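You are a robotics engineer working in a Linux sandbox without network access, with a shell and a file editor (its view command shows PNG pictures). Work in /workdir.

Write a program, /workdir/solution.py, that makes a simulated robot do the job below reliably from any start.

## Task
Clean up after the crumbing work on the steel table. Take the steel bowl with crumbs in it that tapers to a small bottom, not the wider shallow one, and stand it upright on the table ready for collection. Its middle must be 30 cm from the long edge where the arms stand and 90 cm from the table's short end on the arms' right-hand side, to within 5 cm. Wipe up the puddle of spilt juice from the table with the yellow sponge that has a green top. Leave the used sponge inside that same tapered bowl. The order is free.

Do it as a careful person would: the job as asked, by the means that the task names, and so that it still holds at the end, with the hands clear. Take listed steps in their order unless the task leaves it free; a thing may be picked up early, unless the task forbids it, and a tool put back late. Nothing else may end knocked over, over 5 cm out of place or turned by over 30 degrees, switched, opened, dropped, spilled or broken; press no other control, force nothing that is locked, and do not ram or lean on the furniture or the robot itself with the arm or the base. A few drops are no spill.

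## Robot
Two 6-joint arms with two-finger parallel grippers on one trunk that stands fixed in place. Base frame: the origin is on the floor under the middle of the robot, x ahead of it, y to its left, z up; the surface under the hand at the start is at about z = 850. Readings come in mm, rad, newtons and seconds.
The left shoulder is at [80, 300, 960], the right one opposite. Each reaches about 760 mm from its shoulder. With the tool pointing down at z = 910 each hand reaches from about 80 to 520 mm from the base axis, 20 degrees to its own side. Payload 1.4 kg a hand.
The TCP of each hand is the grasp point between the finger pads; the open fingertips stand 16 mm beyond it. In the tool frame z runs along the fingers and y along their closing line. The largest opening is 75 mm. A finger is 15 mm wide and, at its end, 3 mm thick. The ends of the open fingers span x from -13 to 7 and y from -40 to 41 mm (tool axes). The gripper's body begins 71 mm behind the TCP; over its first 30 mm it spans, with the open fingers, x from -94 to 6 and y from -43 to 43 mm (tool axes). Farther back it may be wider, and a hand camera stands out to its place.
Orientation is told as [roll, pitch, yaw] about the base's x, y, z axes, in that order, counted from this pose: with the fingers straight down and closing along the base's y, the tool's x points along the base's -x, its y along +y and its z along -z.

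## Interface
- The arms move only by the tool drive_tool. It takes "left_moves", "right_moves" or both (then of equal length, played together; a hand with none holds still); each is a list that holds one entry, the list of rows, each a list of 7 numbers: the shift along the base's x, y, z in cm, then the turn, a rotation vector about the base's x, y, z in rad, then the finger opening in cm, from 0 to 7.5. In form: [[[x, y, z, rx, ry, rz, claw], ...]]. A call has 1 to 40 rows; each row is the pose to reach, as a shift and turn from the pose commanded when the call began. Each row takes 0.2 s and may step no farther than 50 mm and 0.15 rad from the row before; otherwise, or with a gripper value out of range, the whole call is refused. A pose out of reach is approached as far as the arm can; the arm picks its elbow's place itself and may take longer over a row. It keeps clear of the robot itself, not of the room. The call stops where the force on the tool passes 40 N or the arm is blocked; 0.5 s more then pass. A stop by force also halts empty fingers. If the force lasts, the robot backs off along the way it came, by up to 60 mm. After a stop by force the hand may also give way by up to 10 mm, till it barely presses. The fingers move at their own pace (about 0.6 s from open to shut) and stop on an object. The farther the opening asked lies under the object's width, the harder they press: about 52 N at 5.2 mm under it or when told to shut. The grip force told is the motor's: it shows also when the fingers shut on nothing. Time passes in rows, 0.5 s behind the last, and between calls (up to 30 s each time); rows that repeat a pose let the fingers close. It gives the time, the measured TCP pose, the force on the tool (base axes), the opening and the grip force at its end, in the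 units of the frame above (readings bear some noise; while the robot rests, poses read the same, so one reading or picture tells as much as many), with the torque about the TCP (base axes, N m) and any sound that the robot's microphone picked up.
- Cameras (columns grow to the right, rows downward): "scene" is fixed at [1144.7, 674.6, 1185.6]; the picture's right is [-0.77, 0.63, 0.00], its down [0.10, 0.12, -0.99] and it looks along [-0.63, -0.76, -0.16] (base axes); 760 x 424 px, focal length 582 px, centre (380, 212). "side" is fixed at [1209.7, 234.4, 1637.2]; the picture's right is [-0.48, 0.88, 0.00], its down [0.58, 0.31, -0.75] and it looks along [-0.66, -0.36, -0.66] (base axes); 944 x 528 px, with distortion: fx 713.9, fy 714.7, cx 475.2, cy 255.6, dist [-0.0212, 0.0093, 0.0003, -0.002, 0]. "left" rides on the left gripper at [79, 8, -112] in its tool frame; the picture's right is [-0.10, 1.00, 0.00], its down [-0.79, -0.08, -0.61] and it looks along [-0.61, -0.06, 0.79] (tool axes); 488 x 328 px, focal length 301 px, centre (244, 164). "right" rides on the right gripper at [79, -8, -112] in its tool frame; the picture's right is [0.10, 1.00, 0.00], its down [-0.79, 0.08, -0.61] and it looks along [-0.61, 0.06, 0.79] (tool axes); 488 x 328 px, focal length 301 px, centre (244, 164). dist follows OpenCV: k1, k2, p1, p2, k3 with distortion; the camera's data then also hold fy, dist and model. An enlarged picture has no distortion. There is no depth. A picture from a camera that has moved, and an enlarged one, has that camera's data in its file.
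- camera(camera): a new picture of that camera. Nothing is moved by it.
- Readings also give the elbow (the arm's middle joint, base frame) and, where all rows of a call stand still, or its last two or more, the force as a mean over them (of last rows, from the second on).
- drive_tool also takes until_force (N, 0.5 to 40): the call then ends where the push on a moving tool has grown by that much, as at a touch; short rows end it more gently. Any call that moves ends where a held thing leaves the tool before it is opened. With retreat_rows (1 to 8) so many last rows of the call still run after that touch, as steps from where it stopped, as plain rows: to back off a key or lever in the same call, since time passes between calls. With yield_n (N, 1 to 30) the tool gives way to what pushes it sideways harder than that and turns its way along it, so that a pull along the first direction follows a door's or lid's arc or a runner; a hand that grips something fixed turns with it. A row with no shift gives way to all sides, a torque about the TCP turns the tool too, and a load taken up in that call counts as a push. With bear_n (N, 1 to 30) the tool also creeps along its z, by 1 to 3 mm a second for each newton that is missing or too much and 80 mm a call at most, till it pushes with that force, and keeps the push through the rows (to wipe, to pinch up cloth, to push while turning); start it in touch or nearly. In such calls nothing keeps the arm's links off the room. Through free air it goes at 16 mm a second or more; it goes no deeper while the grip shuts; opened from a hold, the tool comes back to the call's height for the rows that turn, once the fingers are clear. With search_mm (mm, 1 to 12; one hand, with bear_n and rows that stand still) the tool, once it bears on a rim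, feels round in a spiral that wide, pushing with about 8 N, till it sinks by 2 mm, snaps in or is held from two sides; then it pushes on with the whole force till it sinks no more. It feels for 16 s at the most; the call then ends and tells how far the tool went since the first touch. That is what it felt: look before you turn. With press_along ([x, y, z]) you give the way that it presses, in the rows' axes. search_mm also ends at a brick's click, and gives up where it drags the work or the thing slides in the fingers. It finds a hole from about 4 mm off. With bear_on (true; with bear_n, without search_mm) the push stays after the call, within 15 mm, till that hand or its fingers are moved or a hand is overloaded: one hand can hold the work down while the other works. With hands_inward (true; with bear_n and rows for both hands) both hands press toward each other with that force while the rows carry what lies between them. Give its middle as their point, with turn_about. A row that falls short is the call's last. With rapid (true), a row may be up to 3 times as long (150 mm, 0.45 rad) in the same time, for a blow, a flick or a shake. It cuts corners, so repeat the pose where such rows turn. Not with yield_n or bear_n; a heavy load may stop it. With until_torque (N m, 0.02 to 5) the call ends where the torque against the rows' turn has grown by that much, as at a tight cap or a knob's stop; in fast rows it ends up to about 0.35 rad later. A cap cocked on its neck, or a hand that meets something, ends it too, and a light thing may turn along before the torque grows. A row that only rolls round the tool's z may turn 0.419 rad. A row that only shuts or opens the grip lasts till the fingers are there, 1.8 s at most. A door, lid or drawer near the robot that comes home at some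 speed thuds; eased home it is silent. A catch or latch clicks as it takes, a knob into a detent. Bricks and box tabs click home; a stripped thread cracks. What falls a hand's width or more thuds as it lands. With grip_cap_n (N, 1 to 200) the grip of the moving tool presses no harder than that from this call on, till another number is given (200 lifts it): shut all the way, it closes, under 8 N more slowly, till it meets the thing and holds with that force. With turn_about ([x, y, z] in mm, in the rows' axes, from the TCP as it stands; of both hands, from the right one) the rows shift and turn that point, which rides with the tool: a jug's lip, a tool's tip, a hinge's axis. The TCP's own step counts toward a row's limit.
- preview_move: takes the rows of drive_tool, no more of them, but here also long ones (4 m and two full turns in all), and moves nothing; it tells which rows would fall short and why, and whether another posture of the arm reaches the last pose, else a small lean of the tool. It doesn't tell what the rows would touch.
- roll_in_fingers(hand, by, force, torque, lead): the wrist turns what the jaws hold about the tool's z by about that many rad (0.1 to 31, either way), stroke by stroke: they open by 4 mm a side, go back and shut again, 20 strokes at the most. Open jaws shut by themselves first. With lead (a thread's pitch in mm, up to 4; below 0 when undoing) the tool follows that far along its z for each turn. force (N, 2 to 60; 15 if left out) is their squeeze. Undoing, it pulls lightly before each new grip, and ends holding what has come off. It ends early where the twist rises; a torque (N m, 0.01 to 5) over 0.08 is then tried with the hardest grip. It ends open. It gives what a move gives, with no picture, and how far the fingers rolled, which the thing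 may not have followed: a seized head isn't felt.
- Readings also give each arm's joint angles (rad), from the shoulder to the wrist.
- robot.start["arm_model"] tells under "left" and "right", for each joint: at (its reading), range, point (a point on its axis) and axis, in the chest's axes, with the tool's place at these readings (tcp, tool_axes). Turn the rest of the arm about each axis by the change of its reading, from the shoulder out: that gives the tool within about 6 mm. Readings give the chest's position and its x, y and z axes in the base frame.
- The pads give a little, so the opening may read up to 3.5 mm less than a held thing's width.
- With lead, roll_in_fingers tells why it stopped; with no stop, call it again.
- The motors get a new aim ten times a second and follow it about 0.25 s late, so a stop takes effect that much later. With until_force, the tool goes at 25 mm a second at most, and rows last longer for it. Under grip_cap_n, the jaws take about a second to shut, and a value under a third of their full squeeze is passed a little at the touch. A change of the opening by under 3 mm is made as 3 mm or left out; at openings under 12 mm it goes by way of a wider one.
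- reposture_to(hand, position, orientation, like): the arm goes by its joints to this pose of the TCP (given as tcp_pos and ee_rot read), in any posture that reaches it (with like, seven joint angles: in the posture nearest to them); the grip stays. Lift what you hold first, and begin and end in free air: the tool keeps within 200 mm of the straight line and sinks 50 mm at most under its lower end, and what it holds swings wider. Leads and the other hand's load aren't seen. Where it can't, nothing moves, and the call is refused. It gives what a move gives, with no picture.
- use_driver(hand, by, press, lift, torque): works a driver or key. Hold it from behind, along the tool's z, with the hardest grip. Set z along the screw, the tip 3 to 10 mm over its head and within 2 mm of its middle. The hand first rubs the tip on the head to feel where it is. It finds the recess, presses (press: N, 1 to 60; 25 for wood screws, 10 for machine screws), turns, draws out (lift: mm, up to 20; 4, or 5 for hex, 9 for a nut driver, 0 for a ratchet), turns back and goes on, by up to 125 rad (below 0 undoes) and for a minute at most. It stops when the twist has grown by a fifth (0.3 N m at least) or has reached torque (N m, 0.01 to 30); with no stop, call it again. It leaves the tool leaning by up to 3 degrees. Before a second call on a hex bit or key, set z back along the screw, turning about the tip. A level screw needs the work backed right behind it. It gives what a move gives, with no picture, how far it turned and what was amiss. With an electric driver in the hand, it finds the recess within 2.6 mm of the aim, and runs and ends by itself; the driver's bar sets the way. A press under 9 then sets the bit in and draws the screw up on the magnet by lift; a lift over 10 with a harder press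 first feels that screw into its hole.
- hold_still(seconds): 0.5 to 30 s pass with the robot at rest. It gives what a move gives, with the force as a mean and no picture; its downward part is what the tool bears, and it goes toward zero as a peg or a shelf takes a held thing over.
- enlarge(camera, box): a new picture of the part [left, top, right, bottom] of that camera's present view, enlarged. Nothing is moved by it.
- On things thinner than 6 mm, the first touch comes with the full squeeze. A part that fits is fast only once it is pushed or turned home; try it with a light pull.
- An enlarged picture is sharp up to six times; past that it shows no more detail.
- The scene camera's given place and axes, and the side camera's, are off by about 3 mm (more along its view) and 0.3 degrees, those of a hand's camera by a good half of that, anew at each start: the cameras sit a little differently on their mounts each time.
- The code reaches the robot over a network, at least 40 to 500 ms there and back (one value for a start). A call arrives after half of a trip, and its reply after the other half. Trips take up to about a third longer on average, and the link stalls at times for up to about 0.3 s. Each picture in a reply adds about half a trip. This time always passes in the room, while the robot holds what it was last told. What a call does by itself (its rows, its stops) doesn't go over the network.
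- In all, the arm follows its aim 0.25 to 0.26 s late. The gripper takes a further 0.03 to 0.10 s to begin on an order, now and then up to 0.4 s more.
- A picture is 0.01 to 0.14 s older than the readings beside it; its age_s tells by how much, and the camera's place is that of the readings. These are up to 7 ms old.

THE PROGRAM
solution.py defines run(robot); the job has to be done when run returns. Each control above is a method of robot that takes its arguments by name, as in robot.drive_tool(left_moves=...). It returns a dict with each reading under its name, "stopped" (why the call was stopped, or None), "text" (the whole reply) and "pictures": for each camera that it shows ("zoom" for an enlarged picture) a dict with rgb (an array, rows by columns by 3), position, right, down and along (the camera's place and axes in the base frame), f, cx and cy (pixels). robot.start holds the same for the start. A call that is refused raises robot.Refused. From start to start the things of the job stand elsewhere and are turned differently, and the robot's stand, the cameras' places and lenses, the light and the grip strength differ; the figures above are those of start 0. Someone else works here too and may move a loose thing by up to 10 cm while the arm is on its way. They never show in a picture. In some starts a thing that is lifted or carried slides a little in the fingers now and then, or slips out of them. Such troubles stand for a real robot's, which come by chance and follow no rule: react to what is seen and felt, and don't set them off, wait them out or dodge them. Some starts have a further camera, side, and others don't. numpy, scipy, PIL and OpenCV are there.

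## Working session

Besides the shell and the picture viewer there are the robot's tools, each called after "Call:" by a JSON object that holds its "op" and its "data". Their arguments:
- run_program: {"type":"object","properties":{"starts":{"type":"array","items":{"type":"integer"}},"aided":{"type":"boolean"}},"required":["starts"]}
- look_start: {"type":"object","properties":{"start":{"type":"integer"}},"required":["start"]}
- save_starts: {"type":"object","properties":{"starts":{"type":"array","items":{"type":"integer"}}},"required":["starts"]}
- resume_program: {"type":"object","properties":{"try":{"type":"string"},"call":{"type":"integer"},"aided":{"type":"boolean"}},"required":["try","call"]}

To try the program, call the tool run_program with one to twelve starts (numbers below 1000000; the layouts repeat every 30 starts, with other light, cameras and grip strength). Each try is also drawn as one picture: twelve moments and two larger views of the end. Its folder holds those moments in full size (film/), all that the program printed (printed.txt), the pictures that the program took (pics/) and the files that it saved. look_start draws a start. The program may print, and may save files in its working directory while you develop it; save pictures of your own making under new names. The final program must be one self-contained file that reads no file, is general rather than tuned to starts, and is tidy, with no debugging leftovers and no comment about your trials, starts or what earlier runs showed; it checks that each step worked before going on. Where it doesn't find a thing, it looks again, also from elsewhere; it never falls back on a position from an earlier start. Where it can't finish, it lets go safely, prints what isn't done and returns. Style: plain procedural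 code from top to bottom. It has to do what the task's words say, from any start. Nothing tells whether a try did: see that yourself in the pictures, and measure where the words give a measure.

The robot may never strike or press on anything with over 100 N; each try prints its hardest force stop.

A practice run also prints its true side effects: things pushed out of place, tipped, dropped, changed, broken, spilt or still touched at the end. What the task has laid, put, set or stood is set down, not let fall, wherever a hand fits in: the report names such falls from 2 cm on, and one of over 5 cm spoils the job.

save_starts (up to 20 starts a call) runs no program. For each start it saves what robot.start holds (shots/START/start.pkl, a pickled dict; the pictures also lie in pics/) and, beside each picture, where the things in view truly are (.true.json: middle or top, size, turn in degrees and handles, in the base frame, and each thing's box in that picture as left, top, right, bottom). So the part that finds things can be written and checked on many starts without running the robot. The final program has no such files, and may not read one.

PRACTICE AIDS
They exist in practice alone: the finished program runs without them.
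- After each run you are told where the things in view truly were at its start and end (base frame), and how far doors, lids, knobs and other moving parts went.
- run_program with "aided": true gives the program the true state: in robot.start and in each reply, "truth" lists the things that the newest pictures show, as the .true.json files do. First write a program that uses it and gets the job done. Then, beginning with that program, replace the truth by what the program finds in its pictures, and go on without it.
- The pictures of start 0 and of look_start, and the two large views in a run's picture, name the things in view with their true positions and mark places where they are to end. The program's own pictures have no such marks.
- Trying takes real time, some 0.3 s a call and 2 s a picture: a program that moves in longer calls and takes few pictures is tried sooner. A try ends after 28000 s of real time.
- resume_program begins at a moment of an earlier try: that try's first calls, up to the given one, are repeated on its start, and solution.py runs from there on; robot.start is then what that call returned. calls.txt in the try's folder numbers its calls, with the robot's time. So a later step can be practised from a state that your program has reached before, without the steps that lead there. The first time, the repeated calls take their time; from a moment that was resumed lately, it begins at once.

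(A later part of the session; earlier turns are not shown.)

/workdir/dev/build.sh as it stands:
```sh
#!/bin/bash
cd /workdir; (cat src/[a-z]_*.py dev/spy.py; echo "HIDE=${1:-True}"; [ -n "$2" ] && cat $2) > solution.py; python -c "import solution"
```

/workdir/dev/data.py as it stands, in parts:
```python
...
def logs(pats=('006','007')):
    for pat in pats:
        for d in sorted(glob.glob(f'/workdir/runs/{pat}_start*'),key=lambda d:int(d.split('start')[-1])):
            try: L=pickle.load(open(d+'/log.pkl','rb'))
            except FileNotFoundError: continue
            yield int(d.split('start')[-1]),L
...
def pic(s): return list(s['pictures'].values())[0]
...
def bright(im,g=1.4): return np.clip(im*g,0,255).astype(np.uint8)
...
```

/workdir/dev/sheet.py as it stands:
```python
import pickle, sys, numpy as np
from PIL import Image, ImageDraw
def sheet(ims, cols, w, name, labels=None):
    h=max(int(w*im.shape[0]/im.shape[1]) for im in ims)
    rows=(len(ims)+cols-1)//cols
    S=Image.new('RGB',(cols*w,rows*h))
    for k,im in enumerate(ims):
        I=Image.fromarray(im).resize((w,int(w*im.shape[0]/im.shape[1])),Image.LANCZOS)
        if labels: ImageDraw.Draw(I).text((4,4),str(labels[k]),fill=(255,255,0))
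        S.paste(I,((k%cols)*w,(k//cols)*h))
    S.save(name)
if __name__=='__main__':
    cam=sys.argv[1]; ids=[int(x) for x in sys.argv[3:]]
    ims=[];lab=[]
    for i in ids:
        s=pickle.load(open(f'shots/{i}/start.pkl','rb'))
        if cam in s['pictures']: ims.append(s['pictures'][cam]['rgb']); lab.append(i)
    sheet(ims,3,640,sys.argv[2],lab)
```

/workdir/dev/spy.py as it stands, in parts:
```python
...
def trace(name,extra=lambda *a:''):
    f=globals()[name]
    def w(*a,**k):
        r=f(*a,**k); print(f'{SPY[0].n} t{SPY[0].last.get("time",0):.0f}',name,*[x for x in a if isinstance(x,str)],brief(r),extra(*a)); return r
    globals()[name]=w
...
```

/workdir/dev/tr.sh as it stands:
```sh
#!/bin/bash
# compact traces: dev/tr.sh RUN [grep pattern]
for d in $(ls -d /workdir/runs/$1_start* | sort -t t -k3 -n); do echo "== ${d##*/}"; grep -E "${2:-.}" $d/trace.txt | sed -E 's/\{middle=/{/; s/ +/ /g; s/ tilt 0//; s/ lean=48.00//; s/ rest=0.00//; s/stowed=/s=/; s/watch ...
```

Call:
{"op": "run_program", "data": {"starts": [32,35,40,42,46,47], "aided": true}}

```text
start 32: the program ran to its end; ended at 204 s after 113 calls; force stops 0; side effects: none; picture: runs/016_start32/film.png
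truly, at the start (base frame, mm): tapered steel bowl middle [673.0, -166.0, 880.0], turned 79.0 degrees; steel table top [930.0, 100.0, 850.0], turned -90.0 degrees; sponge middle [425.0, 31.0, 866.0]; wiping rag middle [400.0, -670.0, 855.0], its own corners [[365.0, -742.0, 852.0], [336.0, -724.0, 851.0], [331.0, -699.0, 860.0], [409.0, -747.0, 851.0]], 30% lying open; large shallow steel bowl middle [641.0, -580.0, 875.0], turned -90.0 degrees
truly, at the end (base frame, mm): tapered steel bowl middle [627.0, 146.0, 880.0], turned 105.0 degrees; steel table top [930.0, 100.0, 850.0], turned -90.0 degrees; sponge middle [630.0, 150.0, 868.0]; wiping rag middle [400.0, -670.0, 855.0], its own corners [[365.0, -742.0, 852.0], [336.0, -724.0, 851.0], [331.0, -699.0, 860.0], [409.0, -747.0, 851.0]], 30% lying open; large shallow steel bowl middle [641.0, -580.0, 875.0], turned -90.0 degrees
The job is done. cpu 27s stops 0

start 35: the program ran to its end; ended at 222 s after 121 calls; force stops 0; side effects: none; picture: runs/016_start35/film.png
truly, at the start (base frame, mm): tapered steel bowl middle [617.0, -119.0, 880.0], turned 173.0 degrees; steel table top [880.0, 150.0, 850.0], turned -90.0 degrees; sponge middle [374.0, 131.0, 866.0]; large shallow steel bowl middle [591.0, -530.0, 875.0], turned -90.0 degrees; wiping rag middle [350.0, -620.0, 855.0], its own corners [[315.0, -692.0, 852.0], [286.0, -674.0, 851.0], [281.0, -649.0, 860.0], [359.0, -697.0, 851.0]], 30% lying open
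truly, at the end (base frame, mm): tapered steel bowl middle [575.0, 195.0, 880.0], turned -161.0 degrees; steel table top [880.0, 150.0, 850.0], turned -90.0 degrees; sponge middle [583.0, 197.0, 868.0]; wiping rag middle [350.0, -620.0, 855.0], its own corners [[315.0, -692.0, 852.0], [286.0, -674.0, 851.0], [281.0, -649.0, 860.0], [359.0, -697.0, 851.0]], 30% lying open; large shallow steel bowl middle [591.0, -530.0, 875.0], turned -90.0 degrees
The job is done. cpu 22s stops 0

start 40: the program ran to its end; ended at 181 s after 96 calls; force stops 0; side effects: none; picture: runs/016_start40/film.png
truly, at the start (base frame, mm): tapered steel bowl middle [676.0, -166.0, 880.0], turned -57.0 degrees; steel table top [930.0, 100.0, 850.0], turned -90.0 degrees; sponge middle [400.0, -91.0, 866.0]; wiping rag middle [400.0, -670.0, 855.0], its own corners [[365.0, -742.0, 852.0], [336.0, -724.0, 851.0], [331.0, -699.0, 860.0], [409.0, -747.0, 851.0]], 30% lying open; large shallow steel bowl middle [641.0, -580.0, 875.0], turned -90.0 degrees
truly, at the end (base frame, mm): tapered steel bowl middle [632.0, 142.0, 880.0], turned -39.0 degrees; steel table top [930.0, 100.0, 850.0], turned -90.0 degrees; sponge middle [637.0, 141.0, 868.0]; wiping rag middle [400.0, -670.0, 855.0], its own corners [[365.0, -742.0, 852.0], [336.0, -724.0, 851.0], [331.0, -699.0, 860.0], [409.0, -747.0, 851.0]], 30% lying open; large shallow steel bowl middle [641.0, -580.0, 875.0], turned -90.0 degrees
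The job is done. cpu 24s stops 0

start 42: the program ran to its end; ended at 201 s after 117 calls; force stops 0; side effects: none; picture: runs/016_start42/film.png
truly, at the start (base frame, mm): tapered steel bowl middle [664.0, -129.0, 880.0], turned 63.0 degrees; steel table top [930.0, 150.0, 850.0], turned -90.0 degrees; sponge middle [401.0, -48.0, 866.0]; wiping rag middle [400.0, -620.0, 855.0], its own corners [[365.0, -692.0, 852.0], [336.0, -674.0, 851.0], [331.0, -649.0, 860.0], [409.0, -697.0, 851.0]], 30% lying open; large shallow steel bowl middle [641.0, -530.0, 875.0], turned -90.0 degrees
truly, at the end (base frame, mm): tapered steel bowl middle [633.0, 203.0, 880.0], turned 97.0 degrees; steel table top [930.0, 150.0, 850.0], turned -90.0 degrees; sponge middle [638.0, 210.0, 869.0]; wiping rag middle [400.0, -620.0, 855.0], its own corners [[365.0, -692.0, 852.0], [336.0, -674.0, 851.0], [331.0, -649.0, 860.0], [409.0, -697.0, 851.0]], 30% lying open; large shallow steel bowl middle [641.0, -530.0, 875.0], turned -90.0 degrees
The job is done. cpu 19s stops 0

start 46: the program ran to its end; ended at 211 s after 116 calls; force stops 0; side effects: none; picture: runs/016_start46/film.png
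truly, at the start (base frame, mm): tapered steel bowl middle [671.0, -180.0, 880.0], turned -90.0 degrees; steel table top [930.0, 100.0, 850.0], turned -90.0 degrees; sponge middle [457.0, 121.0, 866.0]; wiping rag middle [400.0, -670.0, 855.0], its own corners [[365.0, -742.0, 852.0], [336.0, -724.0, 851.0], [331.0, -699.0, 860.0], [409.0, -747.0, 851.0]], 30% lying open; large shallow steel bowl middle [641.0, -580.0, 875.0], turned -90.0 degrees
truly, at the end (base frame, mm): tapered steel bowl middle [630.0, 135.0, 880.0], turned -60.0 degrees; steel table top [930.0, 100.0, 850.0], turned -90.0 degrees; sponge middle [630.0, 140.0, 868.0]; wiping rag middle [400.0, -670.0, 855.0], its own corners [[365.0, -742.0, 852.0], [336.0, -724.0, 851.0], [331.0, -699.0, 860.0], [409.0, -747.0, 851.0]], 30% lying open; large shallow steel bowl middle [641.0, -580.0, 875.0], turned -90.0 degrees
The job is done. cpu 27s stops 0

start 47: the program ran to its end; ended at 203 s after 121 calls; force stops 0; side effects: none; picture: runs/016_start47/film.png
truly, at the start (base frame, mm): tapered steel bowl middle [613.0, -194.0, 880.0], turned -170.0 degrees; sponge middle [345.0, -94.0, 866.0]; large shallow steel bowl middle [591.0, -580.0, 875.0], turned -90.0 degrees; wiping rag middle [350.0, -670.0, 855.0], its own corners [[315.0, -742.0, 852.0], [286.0, -724.0, 851.0], [281.0, -699.0, 860.0], [359.0, -747.0, 851.0]], 30% lying open
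truly, at the end (base frame, mm): tapered steel bowl middle [574.0, 152.0, 880.0], turned -149.0 degrees; sponge middle [580.0, 158.0, 869.0]; wiping rag middle [350.0, -670.0, 855.0], its own corners [[315.0, -742.0, 852.0], [286.0, -724.0, 851.0], [281.0, -699.0, 860.0], [359.0, -747.0, 851.0]], 30% lying open; large shallow steel bowl middle [591.0, -580.0, 875.0], turned -90.0 degrees
The job is done. cpu 28s stops 0
```

```bash
cd /workdir; dev/tr.sh 016 'SHIFT|measure|take|wipe|wet|locate_|hand_over|bear_along.*False|!' | sed -E 's/ e=\[[^]]*\]//' | cut -c1-130
```

```text
== 016_start32
19 t23 measure_table None edge=325.03 goal=[630.3 145.1] true [630. 150.]
22 t27 locate_bowl True bowl=[ 672.2 -167. ] s=False true [ 673. -166.]
23 t27 locate_shallow_bowl None shallow=[ 636.3 -580.3] true [ 641. -580.]
28 t38 locate_puddle None juice=1502pts@[ 528.1 -100.3]
30 t38 locate_sponge True sponge={[411.7 31.7] yaw=-226.50 m=0.97} true [425. 31. 866.]
48 t69 wet_points right 1440pts@[526.8 -98.2] true [527. -98.]
SHIFT 356.20069820198114 [511.5 25.1 850. ]
58 t87 take_sponge left True sponge={[427.6 31.5] yaw=-47.51 m=0.98} true [428. 32. 867.]
62 t97 hand_over right None 
72 t118 take_sponge right True sponge={[414.6 34. ] yaw=42.23 m=0.98} true [412. 30. 866.]
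81 t152 wipe right True 
89 t167 wet_points right 0pts@0 true [527. -98.]
== 016_start35
19 t23 measure_table None edge=283.03 goal=[578.7 195.7] true [580. 200.]
25 t35 locate_bowl True bowl=[ 611.9 -119.5] s=False true [ 617. -119.]
28 t39 locate_shallow_bowl None shallow=[ 588.5 -527.7] true [ 591. -530.]
33 t44 locate_puddle None juice=1581pts@[478.4 -40.4]
36 t46 locate_sponge True sponge={[379.5 147. ] yaw=-64.41 m=0.98} true [374. 131. 866.]
54 t76 wet_points right 1538pts@[477.8 -39.4] true [477. -48.]
SHIFT 68.65661441774137 [415.8 240.2 850. ]
64 t96 take_sponge left True sponge={[376.2 130. ] yaw=-62.93 m=0.98} true [376. 131. 866.]
68 t107 hand_over right None 
78 t128 take_sponge right True sponge={[372.2 157.6] yaw=54.50 m=0.97} true [376. 156. 867.]
87 t167 wipe right True 
95 t182 wet_points right 0pts@0 true [477. -48.]
== 016_start40
19 t24 measure_table None edge=334.97 goal=[634. 144.9] true [630. 150.]
22 t29 locate_bowl True bowl=[ 681.3 -164. ] s=False true [ 676. -166.]
24 t29 locate_shallow_bowl None shallow=[ 646.1 -574.7] true [ 641. -580.]
27 t40 locate_puddle None juice=1457pts@[533.5 -95.9]
29 t40 locate_sponge True sponge={[392. -90.8] yaw=-631.86 m=0.96} true [400. -91. 866.]
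47 t74 wet_points right 1450pts@[532.8 -95.3] true [527. -98.]
SHIFT 81.13006889598182 [407.4 8. 850. ]
56 t91 take_sponge right True sponge={[399.9 -85.6] yaw=-631.66 m=0.98} true [401. -91. 866.]
65 t127 wipe right True 
73 t143 wet_points right 0pts@0 true [527. -98.]
== 016_start42
19 t23 measure_table None edge=331.24 goal=[628.8 201.3] true [630. 200.]
25 t34 locate_bowl True bowl=[ 661.7 -132.7] s=False true [ 664. -129.]
28 t37 locate_shallow_bowl None shallow=[ 642.7 -531.5] true [ 641. -530.]
33 t42 locate_puddle None juice=1564pts@[529.7 -47.1]
36 t44 locate_sponge True sponge={[409. -42.9] yaw=-163.61 m=0.96} true [401. -48. 866.]
43 t57 bear_along right False miss [ 51.2 127.6 -3.4] sag [ 0. -0.4 -1. -0.9 0.2 -0.1] w13.9
64 t87 wet_points right 1531pts@[529.4 -46.4] true [527. -48.]
SHIFT 178.53289406821568 [309.1 -40.3 850. ]
75 t104 take_sponge right True sponge={[402.6 -48.9] yaw=16.13 m=0.98} true [402. -48. 867.]
84 t138 wipe right True 
92 t153 wet_points right 0pts@0 true [527. -48.]
== 016_start46
19 t23 measure_table None edge=327.58 goal=[625.6 144.3] true [630. 150.]
28 t37 locate_bowl True bowl=[ 672.7 -181.9] s=False true [ 671. -180.]
30 t37 locate_shallow_bowl None shallow=[ 644.7 -570.5] true [ 641. -580.]
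33 t44 locate_puddle None juice=1390pts@[527.7 -97.9]
35 t44 locate_sponge True sponge={[441.3 121.7] yaw=-189.39 m=0.98} true [457. 121. 866.]
53 t76 wet_points right 1344pts@[526.7 -96. ] true [527. -98.]
SHIFT 233.09110371365387 [381.2 41.8 850. ]
63 t97 take_sponge left True sponge={[465.5 121.6] yaw=-7.91 m=0.98} true [458. 120. 867.]
67 t106 hand_over right None 
77 t126 take_sponge right True sponge={[408.5 125.4] yaw=49.24 m=0.98} true [412. 118. 866.]
83 t157 wipe right True 
91 t172 wet_points right 0pts@0 true [527. -98.]
== 016_start47
19 t23 measure_table None edge=284.65 goal=[578.1 149.4] true [580. 150.]
22 t29 locate_bowl True bowl=[ 619.8 -193.4] s=False true [ 613. -194.]
23 t29 locate_shallow_bowl None shallow=[ 586.2 -582.1] true [ 591. -580.]
26 t39 locate_puddle None juice=1462pts@[476.7 -94. ]
28 t39 locate_sponge True sponge={[338.9 -93.8] yaw=-468.46 m=0.97} true [345. -94. 866.]
45 t68 wet_points right 1374pts@[475.2 -92.5] true [477. -98.]
SHIFT 123.97468442278478 [283. -10.9 850. ]
54 t82 take_sponge right True sponge={[342.9 -90.3] yaw=-287.54 m=0.98} true [346. -94. 866.]
63 t116 wipe right True 
71 t131 wet_points right 0pts@0 true [477. -98.]
83 t148 bear_along right False miss [ 35. -404.3 29.4] sag [ 0. -2.5 -1. -5.7 0.8 0.3] w17.0
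```

```bash
cd /workdir; dev/build.sh False
```

```text
(no output)
```

Call:
{"op": "run_program", "data": {"starts": [60,61,62,63,64,65,66,67,68,69], "aided": true}}

```text
start 60: the program ran to its end; ended at 204 s after 102 calls; force stops 0; side effects: none; picture: runs/017_start60/film.png
truly, at the start (base frame, mm): tapered steel bowl middle [721.0, -169.0, 880.0], turned -132.0 degrees; steel table top [980.0, 100.0, 850.0], turned -90.0 degrees; sponge middle [431.0, 92.0, 866.0]; wiping rag middle [450.0, -670.0, 855.0], its own corners [[415.0, -742.0, 852.0], [386.0, -724.0, 851.0], [381.0, -699.0, 860.0], [459.0, -747.0, 851.0]], 30% lying open; large shallow steel bowl middle [691.0, -580.0, 875.0], turned -90.0 degrees
truly, at the end (base frame, mm): tapered steel bowl middle [659.0, 149.0, 880.0], turned -106.0 degrees; steel table top [980.0, 100.0, 850.0], turned -90.0 degrees; sponge middle [662.0, 143.0, 868.0]; wiping rag middle [450.0, -670.0, 855.0], its own corners [[415.0, -742.0, 852.0], [386.0, -724.0, 851.0], [381.0, -699.0, 860.0], [459.0, -747.0, 851.0]], 30% lying open
The job is done. cpu 33s stops 0

start 61: the program ran to its end; ended at 203 s after 102 calls; force stops 0; side effects: none; picture: runs/017_start61/film.png
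truly, at the start (base frame, mm): tapered steel bowl middle [684.0, -226.0, 880.0], turned -3.0 degrees; steel table top [930.0, 50.0, 850.0], turned -90.0 degrees; sponge middle [421.0, 57.0, 866.0]; large shallow steel bowl middle [641.0, -630.0, 875.0], turned -90.0 degrees; wiping rag middle [400.0, -720.0, 855.0], its own corners [[365.0, -792.0, 852.0], [336.0, -774.0, 851.0], [331.0, -749.0, 860.0], [409.0, -797.0, 851.0]], 30% lying open
truly, at the end (base frame, mm): tapered steel bowl middle [636.0, 85.0, 880.0], turned 29.0 degrees; steel table top [930.0, 50.0, 850.0], turned -90.0 degrees; sponge middle [642.0, 90.0, 868.0]; wiping rag middle [400.0, -720.0, 855.0], its own corners [[365.0, -792.0, 852.0], [336.0, -774.0, 851.0], [331.0, -749.0, 860.0], [409.0, -797.0, 851.0]], 30% lying open; large shallow steel bowl middle [641.0, -630.0, 875.0], turned -90.0 degrees
The job is done. cpu 37s stops 0

start 62: the program ran to its end; ended at 230 s after 115 calls; force stops 0; side effects: none; picture: runs/017_start62/film.png
truly, at the start (base frame, mm): tapered steel bowl middle [673.0, -166.0, 880.0], turned 79.0 degrees; steel table top [930.0, 100.0, 850.0], turned -90.0 degrees; sponge middle [425.0, 31.0, 866.0]; wiping rag middle [400.0, -670.0, 855.0], its own corners [[365.0, -742.0, 852.0], [336.0, -724.0, 851.0], [331.0, -699.0, 860.0], [409.0, -747.0, 851.0]], 30% lying open; large shallow steel bowl middle [641.0, -580.0, 875.0], turned -90.0 degrees
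truly, at the end (base frame, mm): tapered steel bowl middle [629.0, 139.0, 880.0], turned 103.0 degrees; steel table top [930.0, 100.0, 850.0], turned -90.0 degrees; sponge middle [622.0, 137.0, 868.0]; wiping rag middle [400.0, -670.0, 855.0], its own corners [[365.0, -742.0, 852.0], [336.0, -724.0, 851.0], [331.0, -699.0, 860.0], [409.0, -747.0, 851.0]], 30% lying open; large shallow steel bowl middle [641.0, -580.0, 875.0], turned -90.0 degrees
The job is done. cpu 37s stops 0

start 63: the program ran to its end; ended at 181 s after 100 calls; force stops 0; side effects: none; picture: runs/017_start63/film.png
truly, at the start (base frame, mm): tapered steel bowl middle [655.0, -176.0, 880.0], turned 102.0 degrees; steel table top [930.0, 100.0, 850.0], turned -90.0 degrees; sponge middle [405.0, 25.0, 866.0]; wiping rag middle [400.0, -670.0, 855.0], its own corners [[365.0, -742.0, 852.0], [336.0, -724.0, 851.0], [331.0, -699.0, 860.0], [409.0, -747.0, 851.0]], 30% lying open; large shallow steel bowl middle [641.0, -580.0, 875.0], turned -90.0 degrees
truly, at the end (base frame, mm): tapered steel bowl middle [620.0, 150.0, 880.0], turned 130.0 degrees; steel table top [930.0, 100.0, 850.0], turned -90.0 degrees; sponge middle [626.0, 155.0, 868.0]; wiping rag middle [400.0, -670.0, 855.0], its own corners [[365.0, -742.0, 852.0], [336.0, -724.0, 851.0], [331.0, -699.0, 860.0], [409.0, -747.0, 851.0]], 30% lying open; large shallow steel bowl middle [641.0, -580.0, 875.0], turned -90.0 degrees
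The job is done. cpu 32s stops 0

start 64: the program ran to its end; ended at 221 s after 123 calls; force stops 0; side effects: none; picture: runs/017_start64/film.png
truly, at the start (base frame, mm): tapered steel bowl middle [671.0, -230.0, 880.0], turned -90.0 degrees; steel table top [930.0, 50.0, 850.0], turned -90.0 degrees; sponge middle [434.0, 36.0, 866.0]; large shallow steel bowl middle [641.0, -630.0, 875.0], turned -90.0 degrees; wiping rag middle [400.0, -720.0, 855.0], its own corners [[365.0, -792.0, 852.0], [336.0, -774.0, 851.0], [331.0, -749.0, 860.0], [409.0, -797.0, 851.0]], 30% lying open
truly, at the end (base frame, mm): tapered steel bowl middle [627.0, 93.0, 880.0], turned -70.0 degrees; steel table top [930.0, 50.0, 850.0], turned -90.0 degrees; sponge middle [630.0, 100.0, 869.0]; wiping rag middle [400.0, -720.0, 855.0], its own corners [[365.0, -792.0, 852.0], [336.0, -774.0, 851.0], [331.0, -749.0, 860.0], [409.0, -797.0, 851.0]], 30% lying open; large shallow steel bowl middle [641.0, -630.0, 875.0], turned -90.0 degrees
The job is done. cpu 37s stops 0

start 65: the program ran to its end; ended at 213 s after 110 calls; force stops 0; side effects: none; picture: runs/017_start65/film.png
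truly, at the start (base frame, mm): tapered steel bowl middle [617.0, -119.0, 880.0], turned 173.0 degrees; steel table top [880.0, 150.0, 850.0], turned -90.0 degrees; sponge middle [374.0, 131.0, 866.0]; large shallow steel bowl middle [591.0, -530.0, 875.0], turned -90.0 degrees; wiping rag middle [350.0, -620.0, 855.0], its own corners [[315.0, -692.0, 852.0], [286.0, -674.0, 851.0], [281.0, -649.0, 860.0], [359.0, -697.0, 851.0]], 30% lying open
truly, at the end (base frame, mm): tapered steel bowl middle [577.0, 190.0, 880.0], turned -164.0 degrees; steel table top [880.0, 150.0, 850.0], turned -90.0 degrees; sponge middle [585.0, 190.0, 868.0]; wiping rag middle [350.0, -620.0, 855.0], its own corners [[315.0, -692.0, 852.0], [286.0, -674.0, 851.0], [281.0, -649.0, 860.0], [359.0, -697.0, 851.0]], 30% lying open; large shallow steel bowl middle [591.0, -530.0, 875.0], turned -90.0 degrees
The job is done. cpu 35s stops 0

start 66: the program ran to its end; ended at 185 s after 97 calls; force stops 0; side effects: none; picture: runs/017_start66/film.png
truly, at the start (base frame, mm): tapered steel bowl middle [614.0, -169.0, 880.0], turned 23.0 degrees; steel table top [880.0, 100.0, 850.0], turned -90.0 degrees; sponge middle [348.0, 66.0, 866.0]; large shallow steel bowl middle [591.0, -580.0, 875.0], turned -90.0 degrees; wiping rag middle [350.0, -670.0, 855.0], its own corners [[315.0, -742.0, 852.0], [286.0, -724.0, 851.0], [281.0, -699.0, 860.0], [359.0, -747.0, 851.0]], 30% lying open
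truly, at the end (base frame, mm): tapered steel bowl middle [582.0, 151.0, 880.0], turned 46.0 degrees; steel table top [880.0, 100.0, 850.0], turned -90.0 degrees; sponge middle [586.0, 158.0, 869.0]; wiping rag middle [350.0, -670.0, 855.0], its own corners [[315.0, -742.0, 852.0], [286.0, -724.0, 851.0], [281.0, -699.0, 860.0], [359.0, -747.0, 851.0]], 30% lying open; large shallow steel bowl middle [591.0, -580.0, 875.0], turned -90.0 degrees
The job is done. cpu 31s stops 0

start 67: the program ran to its end; ended at 191 s after 98 calls; force stops 0; side effects: none; picture: runs/017_start67/film.png
truly, at the start (base frame, mm): tapered steel bowl middle [629.0, -196.0, 880.0], turned -6.0 degrees; sponge middle [315.0, -92.0, 866.0]; large shallow steel bowl middle [591.0, -580.0, 875.0], turned -90.0 degrees; wiping rag middle [350.0, -670.0, 855.0], its own corners [[315.0, -742.0, 852.0], [286.0, -724.0, 851.0], [281.0, -699.0, 860.0], [359.0, -747.0, 851.0]], 30% lying open
truly, at the end (base frame, mm): tapered steel bowl middle [586.0, 142.0, 880.0], turned 20.0 degrees; sponge middle [593.0, 145.0, 868.0]; wiping rag middle [350.0, -670.0, 855.0], its own corners [[315.0, -742.0, 852.0], [286.0, -724.0, 851.0], [281.0, -699.0, 860.0], [359.0, -747.0, 851.0]], 30% lying open; large shallow steel bowl middle [591.0, -580.0, 875.0], turned -90.0 degrees
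The job is done. cpu 34s stops 0

start 68: the program ran to its end; ended at 181 s after 96 calls; force stops 0; side effects: none; picture: runs/017_start68/film.png
truly, at the start (base frame, mm): tapered steel bowl middle [653.0, -232.0, 880.0], turned 151.0 degrees; steel table top [930.0, 50.0, 850.0], turned -90.0 degrees; sponge middle [402.0, 29.0, 866.0]; large shallow steel bowl middle [641.0, -630.0, 875.0], turned -90.0 degrees; wiping rag middle [400.0, -720.0, 855.0], its own corners [[365.0, -792.0, 852.0], [336.0, -774.0, 851.0], [331.0, -749.0, 860.0], [409.0, -797.0, 851.0]], 30% lying open
truly, at the end (base frame, mm): tapered steel bowl middle [632.0, 80.0, 880.0], turned 173.0 degrees; steel table top [930.0, 50.0, 850.0], turned -90.0 degrees; sponge middle [629.0, 82.0, 868.0]; wiping rag middle [400.0, -720.0, 855.0], its own corners [[365.0, -792.0, 852.0], [336.0, -774.0, 851.0], [331.0, -749.0, 860.0], [409.0, -797.0, 851.0]], 30% lying open; large shallow steel bowl middle [641.0, -630.0, 875.0], turned -90.0 degrees
The job is done. cpu 34s stops 0

start 69: the program ran to its end; ended at 198 s after 98 calls; force stops 0; side effects: none; picture: runs/017_start69/film.png
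truly, at the start (base frame, mm): tapered steel bowl middle [678.0, -163.0, 880.0], turned 26.0 degrees; sponge middle [371.0, -30.0, 866.0]; wiping rag middle [400.0, -670.0, 855.0], its own corners [[365.0, -742.0, 852.0], [336.0, -724.0, 851.0], [331.0, -699.0, 860.0], [409.0, -747.0, 851.0]], 30% lying open; large shallow steel bowl middle [641.0, -580.0, 875.0], turned -90.0 degrees
truly, at the end (base frame, mm): tapered steel bowl middle [640.0, 143.0, 880.0], turned 46.0 degrees; sponge middle [634.0, 152.0, 868.0]; wiping rag middle [400.0, -670.0, 855.0], its own corners [[365.0, -742.0, 852.0], [336.0, -724.0, 851.0], [331.0, -699.0, 860.0], [409.0, -747.0, 851.0]], 30% lying open; large shallow steel bowl middle [641.0, -580.0, 875.0], turned -90.0 degrees
The job is done. cpu 33s stops 0
```

```bash
cd /workdir; cat > dev/odd.py <<'E'
# anomalies and margins of dev runs
import glob,re,sys,numpy as np
def vec(s): return np.array([float(x) for x in s.split()])[:2]
for pat in sys.argv[1:]:
  for d in sorted(glob.glob(f'/workdir/runs/{pat}_start*'),key=lambda d:int(d.split('start')[-1])):
    L=open(d+'/trace.txt').read().split('\n'); fm=[];odd=[];fe=[];prev=None
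    for l in L:
        if 'measure_table' in l: g=vec(re.search(r'goal=\[(.*?)\]',l)[1]); tg=vec(re.search(r'true \[(.*?)\]',l)[1])
        elif 'face_bowl' in l and 'middle' in l:
            fm.append(float(re.search(r'match=([\d.]+)',l)[1])); t=vec(re.search(r'true \[(.*?)\]',l)[1]); fe.append(int(np.linalg.norm(vec(re.search(r'middle=\[(.*?)\]',l)[1])-t)))
            if 'watched=None' in l: odd.append('unwatched')
        elif 'False' in l and 'stowed=False' not in l or '!' in l or ('face_bowl' in l): odd.append(re.sub(r' +',' ',l)[:60])
        elif 'bowl_shift' in l and '[0. 0. 0.]' not in l: odd.append(re.sub(r' +',' ',l)[:50])
        if 'locate_bowl' in l: t0=vec(re.search(r'true \[(.*?)\]',l)[1]); odd+=['relocate']*(prev is not None); prev=t0
    F=[np.linalg.norm(np.array([float(x) for x in re.search(r'F\[(.*?)\]',l)[1].split()])) for l in open(d+'/moves.txt')]
    print(d.split('_start')[-1],'goal',(g-tg).round(),'final',np.linalg.norm(t-tg).round(),'match',min(fm),'fit',fe,'Fmax',round(max(F)),odd)
E
python dev/odd.py 016 017
```

```text
32 goal [ 0. -5.] final 5.0 match 0.41 fit [1, 2, 0, 0, 5] Fmax 14 []
35 goal [-1. -4.] final 7.0 match 0.4 fit [4, 1, 1, 1, 7] Fmax 12 []
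40 goal [ 4. -5.] final 8.0 match 0.39 fit [4, 6, 2, 1, 3] Fmax 12 []
42 goal [-1.  1.] final 4.0 match 0.41 fit [1, 3, 2, 2, 11, 4] Fmax 12 ['43 t57 bear_along right False miss [ 51.2 127.6 -3.4] sag [ ']
46 goal [-4. -6.] final 15.0 match 0.42 fit [1, 5, 2, 2, 3] Fmax 11 []
47 goal [-2. -1.] final 6.0 match 0.49 fit [2, 1, 1, 2, 1, 8, 1] Fmax 12 ['83 t148 bear_along right False miss [ 35. -404.3 29.4] sag [']
60 goal [-4.  0.] final 21.0 match 0.44 fit [3, 4, 3, 3, 7] Fmax 19 []
61 goal [-1. -6.] final 16.0 match 0.42 fit [0, 4, 3, 5, 5] Fmax 15 ['67 t138 bowl_shift [ 7.3 14.2 0. ] true [ 471. -43']
62 goal [ 3. -6.] final 11.0 match 0.42 fit [3, 4, 3, 1, 9] Fmax 14 []
63 goal [-4.  1.] final 10.0 match 0.47 fit [5, 2, 4, 3, 10] Fmax 12 []
64 goal [-1. -3.] final 8.0 match 0.39 fit [2, 2, 2, 2, 2, 2, 8] Fmax 13 []
65 goal [ 3. -4.] final 10.0 match 0.43 fit [1, 2, 4, 3, 3] Fmax 12 []
66 goal [-2.  2.] final 2.0 match 0.4 fit [7, 3, 0, 1, 3] Fmax 8 []
67 goal [ 3. -1.] final 10.0 match 0.41 fit [0, 1, 0, 0, 1] Fmax 13 []
68 goal [ 1. -5.] final 20.0 match 0.44 fit [6, 7, 6, 6, 4] Fmax 10 []
69 goal [-2. -7.] final 12.0 match 0.4 fit [4, 6, 2, 3, 0] Fmax 14 []
```

Call:
{"op": "run_program", "data": {"starts": [70,71,72,73,74,75,76,77,78,79], "aided": true}}

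```text
start 70: the program ran to its end; ended at 176 s after 96 calls; force stops 0; side effects: none; picture: runs/018_start70/film.png
truly, at the start (base frame, mm): tapered steel bowl middle [676.0, -166.0, 880.0], turned -57.0 degrees; steel table top [930.0, 100.0, 850.0], turned -90.0 degrees; sponge middle [400.0, -91.0, 866.0]; wiping rag middle [400.0, -670.0, 855.0], its own corners [[365.0, -742.0, 852.0], [336.0, -724.0, 851.0], [331.0, -699.0, 860.0], [409.0, -747.0, 851.0]], 30% lying open; large shallow steel bowl middle [641.0, -580.0, 875.0], turned -90.0 degrees
truly, at the end (base frame, mm): tapered steel bowl middle [633.0, 150.0, 880.0], turned -35.0 degrees; steel table top [930.0, 100.0, 850.0], turned -90.0 degrees; sponge middle [627.0, 155.0, 868.0]; wiping rag middle [400.0, -670.0, 855.0], its own corners [[365.0, -742.0, 852.0], [336.0, -724.0, 851.0], [331.0, -699.0, 860.0], [409.0, -747.0, 851.0]], 30% lying open; large shallow steel bowl middle [641.0, -580.0, 875.0], turned -90.0 degrees
The job is done. cpu 31s stops 0

start 71: the program ran to its end; ended at 228 s after 112 calls; force stops 0; side effects: none; picture: runs/018_start71/film.png
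truly, at the start (base frame, mm): tapered steel bowl middle [659.0, -177.0, 880.0], turned 70.0 degrees; steel table top [930.0, 100.0, 850.0], turned -90.0 degrees; sponge middle [402.0, 57.0, 866.0]; wiping rag middle [400.0, -670.0, 855.0], its own corners [[365.0, -742.0, 852.0], [336.0, -724.0, 851.0], [331.0, -699.0, 860.0], [409.0, -747.0, 851.0]], 30% lying open; large shallow steel bowl middle [641.0, -580.0, 875.0], turned -90.0 degrees
truly, at the end (base frame, mm): tapered steel bowl middle [629.0, 160.0, 880.0], turned 97.0 degrees; steel table top [930.0, 100.0, 850.0], turned -90.0 degrees; sponge middle [636.0, 154.0, 868.0]; wiping rag middle [400.0, -670.0, 855.0], its own corners [[365.0, -742.0, 852.0], [336.0, -724.0, 851.0], [331.0, -699.0, 860.0], [409.0, -747.0, 851.0]], 30% lying open; large shallow steel bowl middle [641.0, -580.0, 875.0], turned -90.0 degrees
The job is done. cpu 36s stops 0

start 72: the program ran to its end; ended at 234 s after 99 calls; force stops 0; side effects: none; picture: runs/018_start72/film.png
truly, at the start (base frame, mm): tapered steel bowl middle [664.0, -129.0, 880.0], turned 63.0 degrees; steel table top [930.0, 150.0, 850.0], turned -90.0 degrees; sponge middle [401.0, -48.0, 866.0]; wiping rag middle [400.0, -620.0, 855.0], its own corners [[365.0, -692.0, 852.0], [336.0, -674.0, 851.0], [331.0, -649.0, 860.0], [409.0, -697.0, 851.0]], 30% lying open; large shallow steel bowl middle [641.0, -530.0, 875.0], turned -90.0 degrees
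truly, at the end (base frame, mm): tapered steel bowl middle [630.0, 200.0, 880.0], turned 88.0 degrees; steel table top [930.0, 150.0, 850.0], turned -90.0 degrees; sponge middle [631.0, 201.0, 868.0]; wiping rag middle [400.0, -620.0, 855.0], its own corners [[365.0, -692.0, 852.0], [336.0, -674.0, 851.0], [331.0, -649.0, 860.0], [409.0, -697.0, 851.0]], 30% lying open; large shallow steel bowl middle [641.0, -530.0, 875.0], turned -90.0 degrees
The job is done. cpu 33s stops 0

start 73: the program ran to its end; ended at 192 s after 96 calls; force stops 0; side effects: none; picture: runs/018_start73/film.png
truly, at the start (base frame, mm): tapered steel bowl middle [727.0, -249.0, 880.0], turned -136.0 degrees; steel table top [980.0, 50.0, 850.0], turned -90.0 degrees; sponge middle [452.0, -119.0, 866.0]; wiping rag middle [450.0, -720.0, 855.0], its own corners [[415.0, -792.0, 852.0], [386.0, -774.0, 851.0], [381.0, -749.0, 860.0], [459.0, -797.0, 851.0]], 30% lying open; large shallow steel bowl middle [691.0, -630.0, 875.0], turned -90.0 degrees
truly, at the end (base frame, mm): tapered steel bowl middle [670.0, 102.0, 880.0], turned -111.0 degrees; steel table top [980.0, 50.0, 850.0], turned -90.0 degrees; sponge middle [669.0, 101.0, 868.0]; wiping rag middle [450.0, -720.0, 855.0], its own corners [[415.0, -792.0, 852.0], [386.0, -774.0, 851.0], [381.0, -749.0, 860.0], [459.0, -797.0, 851.0]], 30% lying open
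The job is done. cpu 31s stops 0

start 74: the program ran to its end; ended at 212 s after 99 calls; force stops 0; side effects: none; picture: runs/018_start74/film.png
truly, at the start (base frame, mm): tapered steel bowl middle [662.0, -179.0, 880.0], turned -32.0 degrees; steel table top [930.0, 100.0, 850.0], turned -90.0 degrees; sponge middle [376.0, 68.0, 866.0]; wiping rag middle [400.0, -670.0, 855.0], its own corners [[365.0, -742.0, 852.0], [336.0, -724.0, 851.0], [331.0, -699.0, 860.0], [409.0, -747.0, 851.0]], 30% lying open; large shallow steel bowl middle [641.0, -580.0, 875.0], turned -90.0 degrees
truly, at the end (base frame, mm): tapered steel bowl middle [631.0, 150.0, 880.0], turned -10.0 degrees; steel table top [930.0, 100.0, 850.0], turned -90.0 degrees; sponge middle [637.0, 145.0, 869.0]; wiping rag middle [400.0, -670.0, 855.0], its own corners [[365.0, -742.0, 852.0], [336.0, -724.0, 851.0], [331.0, -699.0, 860.0], [409.0, -747.0, 851.0]], 30% lying open; large shallow steel bowl middle [641.0, -580.0, 875.0], turned -90.0 degrees
The job is done. cpu 31s stops 0

start 75: the program ran to its end; ended at 193 s after 98 calls; force stops 0; side effects: none; picture: runs/018_start75/film.png
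truly, at the start (base frame, mm): tapered steel bowl middle [672.0, -122.0, 880.0], turned -143.0 degrees; steel table top [930.0, 150.0, 850.0], turned -90.0 degrees; sponge middle [370.0, 70.0, 866.0]; wiping rag middle [400.0, -620.0, 855.0], its own corners [[365.0, -692.0, 852.0], [336.0, -674.0, 851.0], [331.0, -649.0, 860.0], [409.0, -697.0, 851.0]], 30% lying open; large shallow steel bowl middle [641.0, -530.0, 875.0], turned -90.0 degrees
truly, at the end (base frame, mm): tapered steel bowl middle [630.0, 192.0, 880.0], turned -117.0 degrees; steel table top [930.0, 150.0, 850.0], turned -90.0 degrees; sponge middle [633.0, 194.0, 868.0]; wiping rag middle [400.0, -620.0, 855.0], its own corners [[365.0, -692.0, 852.0], [336.0, -674.0, 851.0], [331.0, -649.0, 860.0], [409.0, -697.0, 851.0]], 30% lying open; large shallow steel bowl middle [641.0, -530.0, 875.0], turned -90.0 degrees
The job is done. cpu 34s stops 0

start 76: the program ran to its end; ended at 211 s after 112 calls; force stops 0; side effects: none; picture: runs/018_start76/film.png
truly, at the start (base frame, mm): tapered steel bowl middle [671.0, -180.0, 880.0], turned -90.0 degrees; steel table top [930.0, 100.0, 850.0], turned -90.0 degrees; sponge middle [457.0, 121.0, 866.0]; wiping rag middle [400.0, -670.0, 855.0], its own corners [[365.0, -742.0, 852.0], [336.0, -724.0, 851.0], [331.0, -699.0, 860.0], [409.0, -747.0, 851.0]], 30% lying open; large shallow steel bowl middle [641.0, -580.0, 875.0], turned -90.0 degrees
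truly, at the end (base frame, mm): tapered steel bowl middle [636.0, 135.0, 880.0], turned -98.0 degrees; steel table top [930.0, 100.0, 850.0], turned -90.0 degrees; sponge middle [643.0, 139.0, 869.0]; wiping rag middle [400.0, -670.0, 855.0], its own corners [[365.0, -742.0, 852.0], [336.0, -724.0, 851.0], [331.0, -699.0, 860.0], [409.0, -747.0, 851.0]], 30% lying open; large shallow steel bowl middle [641.0, -580.0, 875.0], turned -90.0 degrees
The job is done. cpu 33s stops 0

start 77: the program ran to its end; ended at 194 s after 97 calls; force stops 0; side effects: none; picture: runs/018_start77/film.png
truly, at the start (base frame, mm): tapered steel bowl middle [613.0, -194.0, 880.0], turned -170.0 degrees; steel table top [880.0, 100.0, 850.0], turned -90.0 degrees; sponge middle [345.0, -94.0, 866.0]; large shallow steel bowl middle [591.0, -580.0, 875.0], turned -90.0 degrees; wiping rag middle [350.0, -670.0, 855.0], its own corners [[315.0, -742.0, 852.0], [286.0, -724.0, 851.0], [281.0, -699.0, 860.0], [359.0, -747.0, 851.0]], 30% lying open
truly, at the end (base frame, mm): tapered steel bowl middle [574.0, 141.0, 880.0], turned -140.0 degrees; steel table top [880.0, 100.0, 850.0], turned -90.0 degrees; sponge middle [581.0, 146.0, 869.0]; wiping rag middle [350.0, -670.0, 855.0], its own corners [[315.0, -742.0, 852.0], [286.0, -724.0, 851.0], [281.0, -699.0, 860.0], [359.0, -747.0, 851.0]], 30% lying open; large shallow steel bowl middle [591.0, -580.0, 875.0], turned -90.0 degrees
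The job is done. cpu 31s stops 0

start 78: the program ran to its end; ended at 216 s after 113 calls; force stops 0; side effects: none; picture: runs/018_start78/film.png
truly, at the start (base frame, mm): tapered steel bowl middle [677.0, -215.0, 880.0], turned 93.0 degrees; steel table top [930.0, 50.0, 850.0], turned -90.0 degrees; sponge middle [363.0, 74.0, 866.0]; large shallow steel bowl middle [641.0, -630.0, 875.0], turned -90.0 degrees; wiping rag middle [400.0, -720.0, 855.0], its own corners [[365.0, -792.0, 852.0], [336.0, -774.0, 851.0], [331.0, -749.0, 860.0], [409.0, -797.0, 851.0]], 30% lying open
truly, at the end (base frame, mm): tapered steel bowl middle [623.0, 104.0, 880.0], turned 116.0 degrees; steel table top [930.0, 50.0, 850.0], turned -90.0 degrees; sponge middle [625.0, 105.0, 868.0]; wiping rag middle [400.0, -720.0, 855.0], its own corners [[365.0, -792.0, 852.0], [336.0, -774.0, 851.0], [331.0, -749.0, 860.0], [409.0, -797.0, 851.0]], 30% lying open; large shallow steel bowl middle [641.0, -630.0, 875.0], turned -90.0 degrees
The job is done. cpu 35s stops 0

start 79: the program ran to its end; ended at 231 s after 109 calls; force stops 0; side effects: none; picture: runs/018_start79/film.png
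truly, at the start (base frame, mm): tapered steel bowl middle [651.0, -230.0, 880.0], turned -30.0 degrees; steel table top [930.0, 50.0, 850.0], turned -90.0 degrees; sponge middle [404.0, -160.0, 866.0]; large shallow steel bowl middle [641.0, -630.0, 875.0], turned -90.0 degrees; wiping rag middle [400.0, -720.0, 855.0], its own corners [[365.0, -792.0, 852.0], [336.0, -774.0, 851.0], [331.0, -749.0, 860.0], [409.0, -797.0, 851.0]], 30% lying open
truly, at the end (base frame, mm): tapered steel bowl middle [633.0, 68.0, 880.0], turned -6.0 degrees; steel table top [930.0, 50.0, 850.0], turned -90.0 degrees; sponge middle [633.0, 76.0, 868.0]; wiping rag middle [400.0, -720.0, 855.0], its own corners [[365.0, -792.0, 852.0], [336.0, -774.0, 851.0], [331.0, -749.0, 860.0], [409.0, -797.0, 851.0]], 30% lying open; large shallow steel bowl middle [641.0, -630.0, 875.0], turned -90.0 degrees
The job is done. cpu 32s stops 0
```

```bash
cd /workdir; python dev/odd.py 018; dev/tr.sh 018 . | awk '/018_start79/,0' | grep -E 'measure|face|bear|shift' | cut -c1-170;  dev/tr.sh 017 . | awk '/017_start61/,/017_start62/' | grep -E 'face|bear|shift' | cut -c1-170; cd dev; python - <<'E'
from data import *
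ims=[];lab=[]
for st,L in logs(['017','018']):
    w=[s for t,s in L if 'wet_points' in t][-1]
    ims.append(bright(pic(w)['rgb'],1.2)[:200]); lab.append(f"{st} #{w['n']}")
sheet(ims,5,320,'/workdir/view/a.png',lab)
E
```

```text
70 goal [0. 0.] final 3.0 match 0.42 fit [5, 4, 0, 1, 6] Fmax 13 []
71 goal [ 4. -2.] final 10.0 match 0.42 fit [5, 5, 4, 5, 11] Fmax 14 []
72 goal [3. 1.] final 0.0 match 0.47 fit [7, 5, 4, 11, 3] Fmax 15 []
73 goal [-2. -1.] final 10.0 match 0.42 fit [7, 1, 2, 1, 10] Fmax 11 []
74 goal [ 4. -4.] final 1.0 match 0.41 fit [3, 4, 4, 4, 4] Fmax 14 []
75 goal [ 1. -4.] final 8.0 match 0.43 fit [1, 2, 0, 1, 6] Fmax 15 []
76 goal [ 4. -5.] final 16.0 match 0.42 fit [2, 3, 2, 1, 2] Fmax 14 []
77 goal [-7. -6.] final 11.0 match 0.42 fit [4, 1, 1, 1, 7] Fmax 13 []
78 goal [1. 7.] final 8.0 match 0.41 fit [11, 4, 3, 4, 13, 13] Fmax 13 []
79 goal [  1. -14.] final 32.0 match 0.41 fit [5, 2, 6, 8, 8, 9] Fmax 13 ['37 t68 bear_along right False miss [168.1 163.6 -9.4] sag [ ']
20 t30 measure_table None edge=332.33 goal=[630.7 85.6] true [630. 100.]
33 t58 face_bowl right {[ 645.8 -231.7] e=[-16.3 -0.9 5.2] m=0.43 w=[ 657.4 -227.7]} bowl=[ 651.6 -229.7] s=False true [ 651. -230.]
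37 t68 bear_along right False miss [168.1 163.6 -9.4] sag [ 0. -0.9 -0.3 -1.4 0. 0.1] w12.1
43 t76 face_bowl right {[ 652.3 -228.1] e=[-14.9 -2.1 5.1] m=0.47 w=[ 661.4 -225.8]} bowl=[ 656.9 -227. ] s=False true [ 655. -227.]
51 t92 bear_along right True miss [1.7 1.9 7.6] sag [ 0. -1.2 -0.9 -2.9 0.5 0.6] w10.5
57 t101 face_bowl right {[ 471.4 -428.1] e=[-16.9 0.4 4.9] m=0.41 w=[ 478.6 -420.4]} bowl=[ 475. -424.2] s=False true [ 473. -422.]
69 t128 bowl_shift [0. 0. 0.] true [ 473. -422.]
78 t166 bowl_shift [0. 0. 0.] true [ 473. -422.]
80 t172 bowl_shift [0. 0. 0.] true [ 473. -422.]
88 t190 face_bowl right {[ 469.6 -429.3] e=[-18.5 0.4 4.6] m=0.45 w=[ 477.8 -420.7]} bowl=[ 473.7 -425. ] s=True true [ 473. -422.]
91 t194 face_bowl right {[ 470.2 -429.8] e=[-17.7 0.6 4.7] m=0.44 w=[ 483.7 -417.9]} bowl=[ 476.9 -423.9] s=True true [ 473. -422.]
101 t215 bear_along right True miss [-2.3 0.4 0.2] sag [ 0. -1.2 -1. -3.6 1.1 -0. ] w10.8
107 t223 face_bowl right {[625.1 73. ] e=[-20.7 -4.9 2.9] m=0.56 w=[638.5 72.5]} bowl=[631.8 72.7] s=True true [633. 68.]
109 t231 bowl_shift [0. 0. 0.] true [633. 68.]
35 t59 face_bowl right {[ 744.9 -282.9] e=[-8.3 -0.3 3.6] m=0.48 w=[ 748.5 -270.1]} bowl=[ 746.7 -276.5] s=False true [ 745. -282.]
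43 t74 bear_along right True miss [1.2 0.9 1.7] sag [ 0. -0.6 -0.7 -3. 0.7 0.4] w10.8
49 t82 face_bowl right {[ 472.8 -435.8] e=[-8.5 1.1 2.8] m=0.42 w=[ 471.6 -429.5]} bowl=[ 472.2 -432.6] s=False true [ 471. -432.]
61 t106 bowl_shift [0. 0. 0.] true [ 471. -432.]
67 t138 bowl_shift [ 7.3 14.2 0. ] true [ 471. -432.]
69 t144 bowl_shift [0. 0. 0.] true [ 471. -432.]
71 t146 bowl_shift [0. 0. 0.] true [ 471. -432.]
79 t163 face_bowl right {[ 472. -435.8] e=[-11.5 -0.2 1.8] m=0.47 w=[ 471.9 -428.9]} bowl=[ 471.9 -432.4] s=True true [ 471. -432.]
82 t166 face_bowl right {[ 472.2 -437.8] e=[-8.5 1.1 2.8] m=0.45 w=[ 472.2 -427.7]} bowl=[ 472.2 -432.7] s=True true [ 471. -432.]
94 t188 bear_along right True miss [ 0.1 -0.1 2.7] sag [ 0. -1.6 -1.6 -4.9 0.8 0.1] w11.0
100 t196 face_bowl right {[633.7 89.6] e=[-10.8 -2.3 1.8] m=0.51 w=[640.3 95.3]} bowl=[637. 92.4] s=True true [636. 85.]
102 t203 bowl_shift [0. 0. 0.] true [636. 85.]
```

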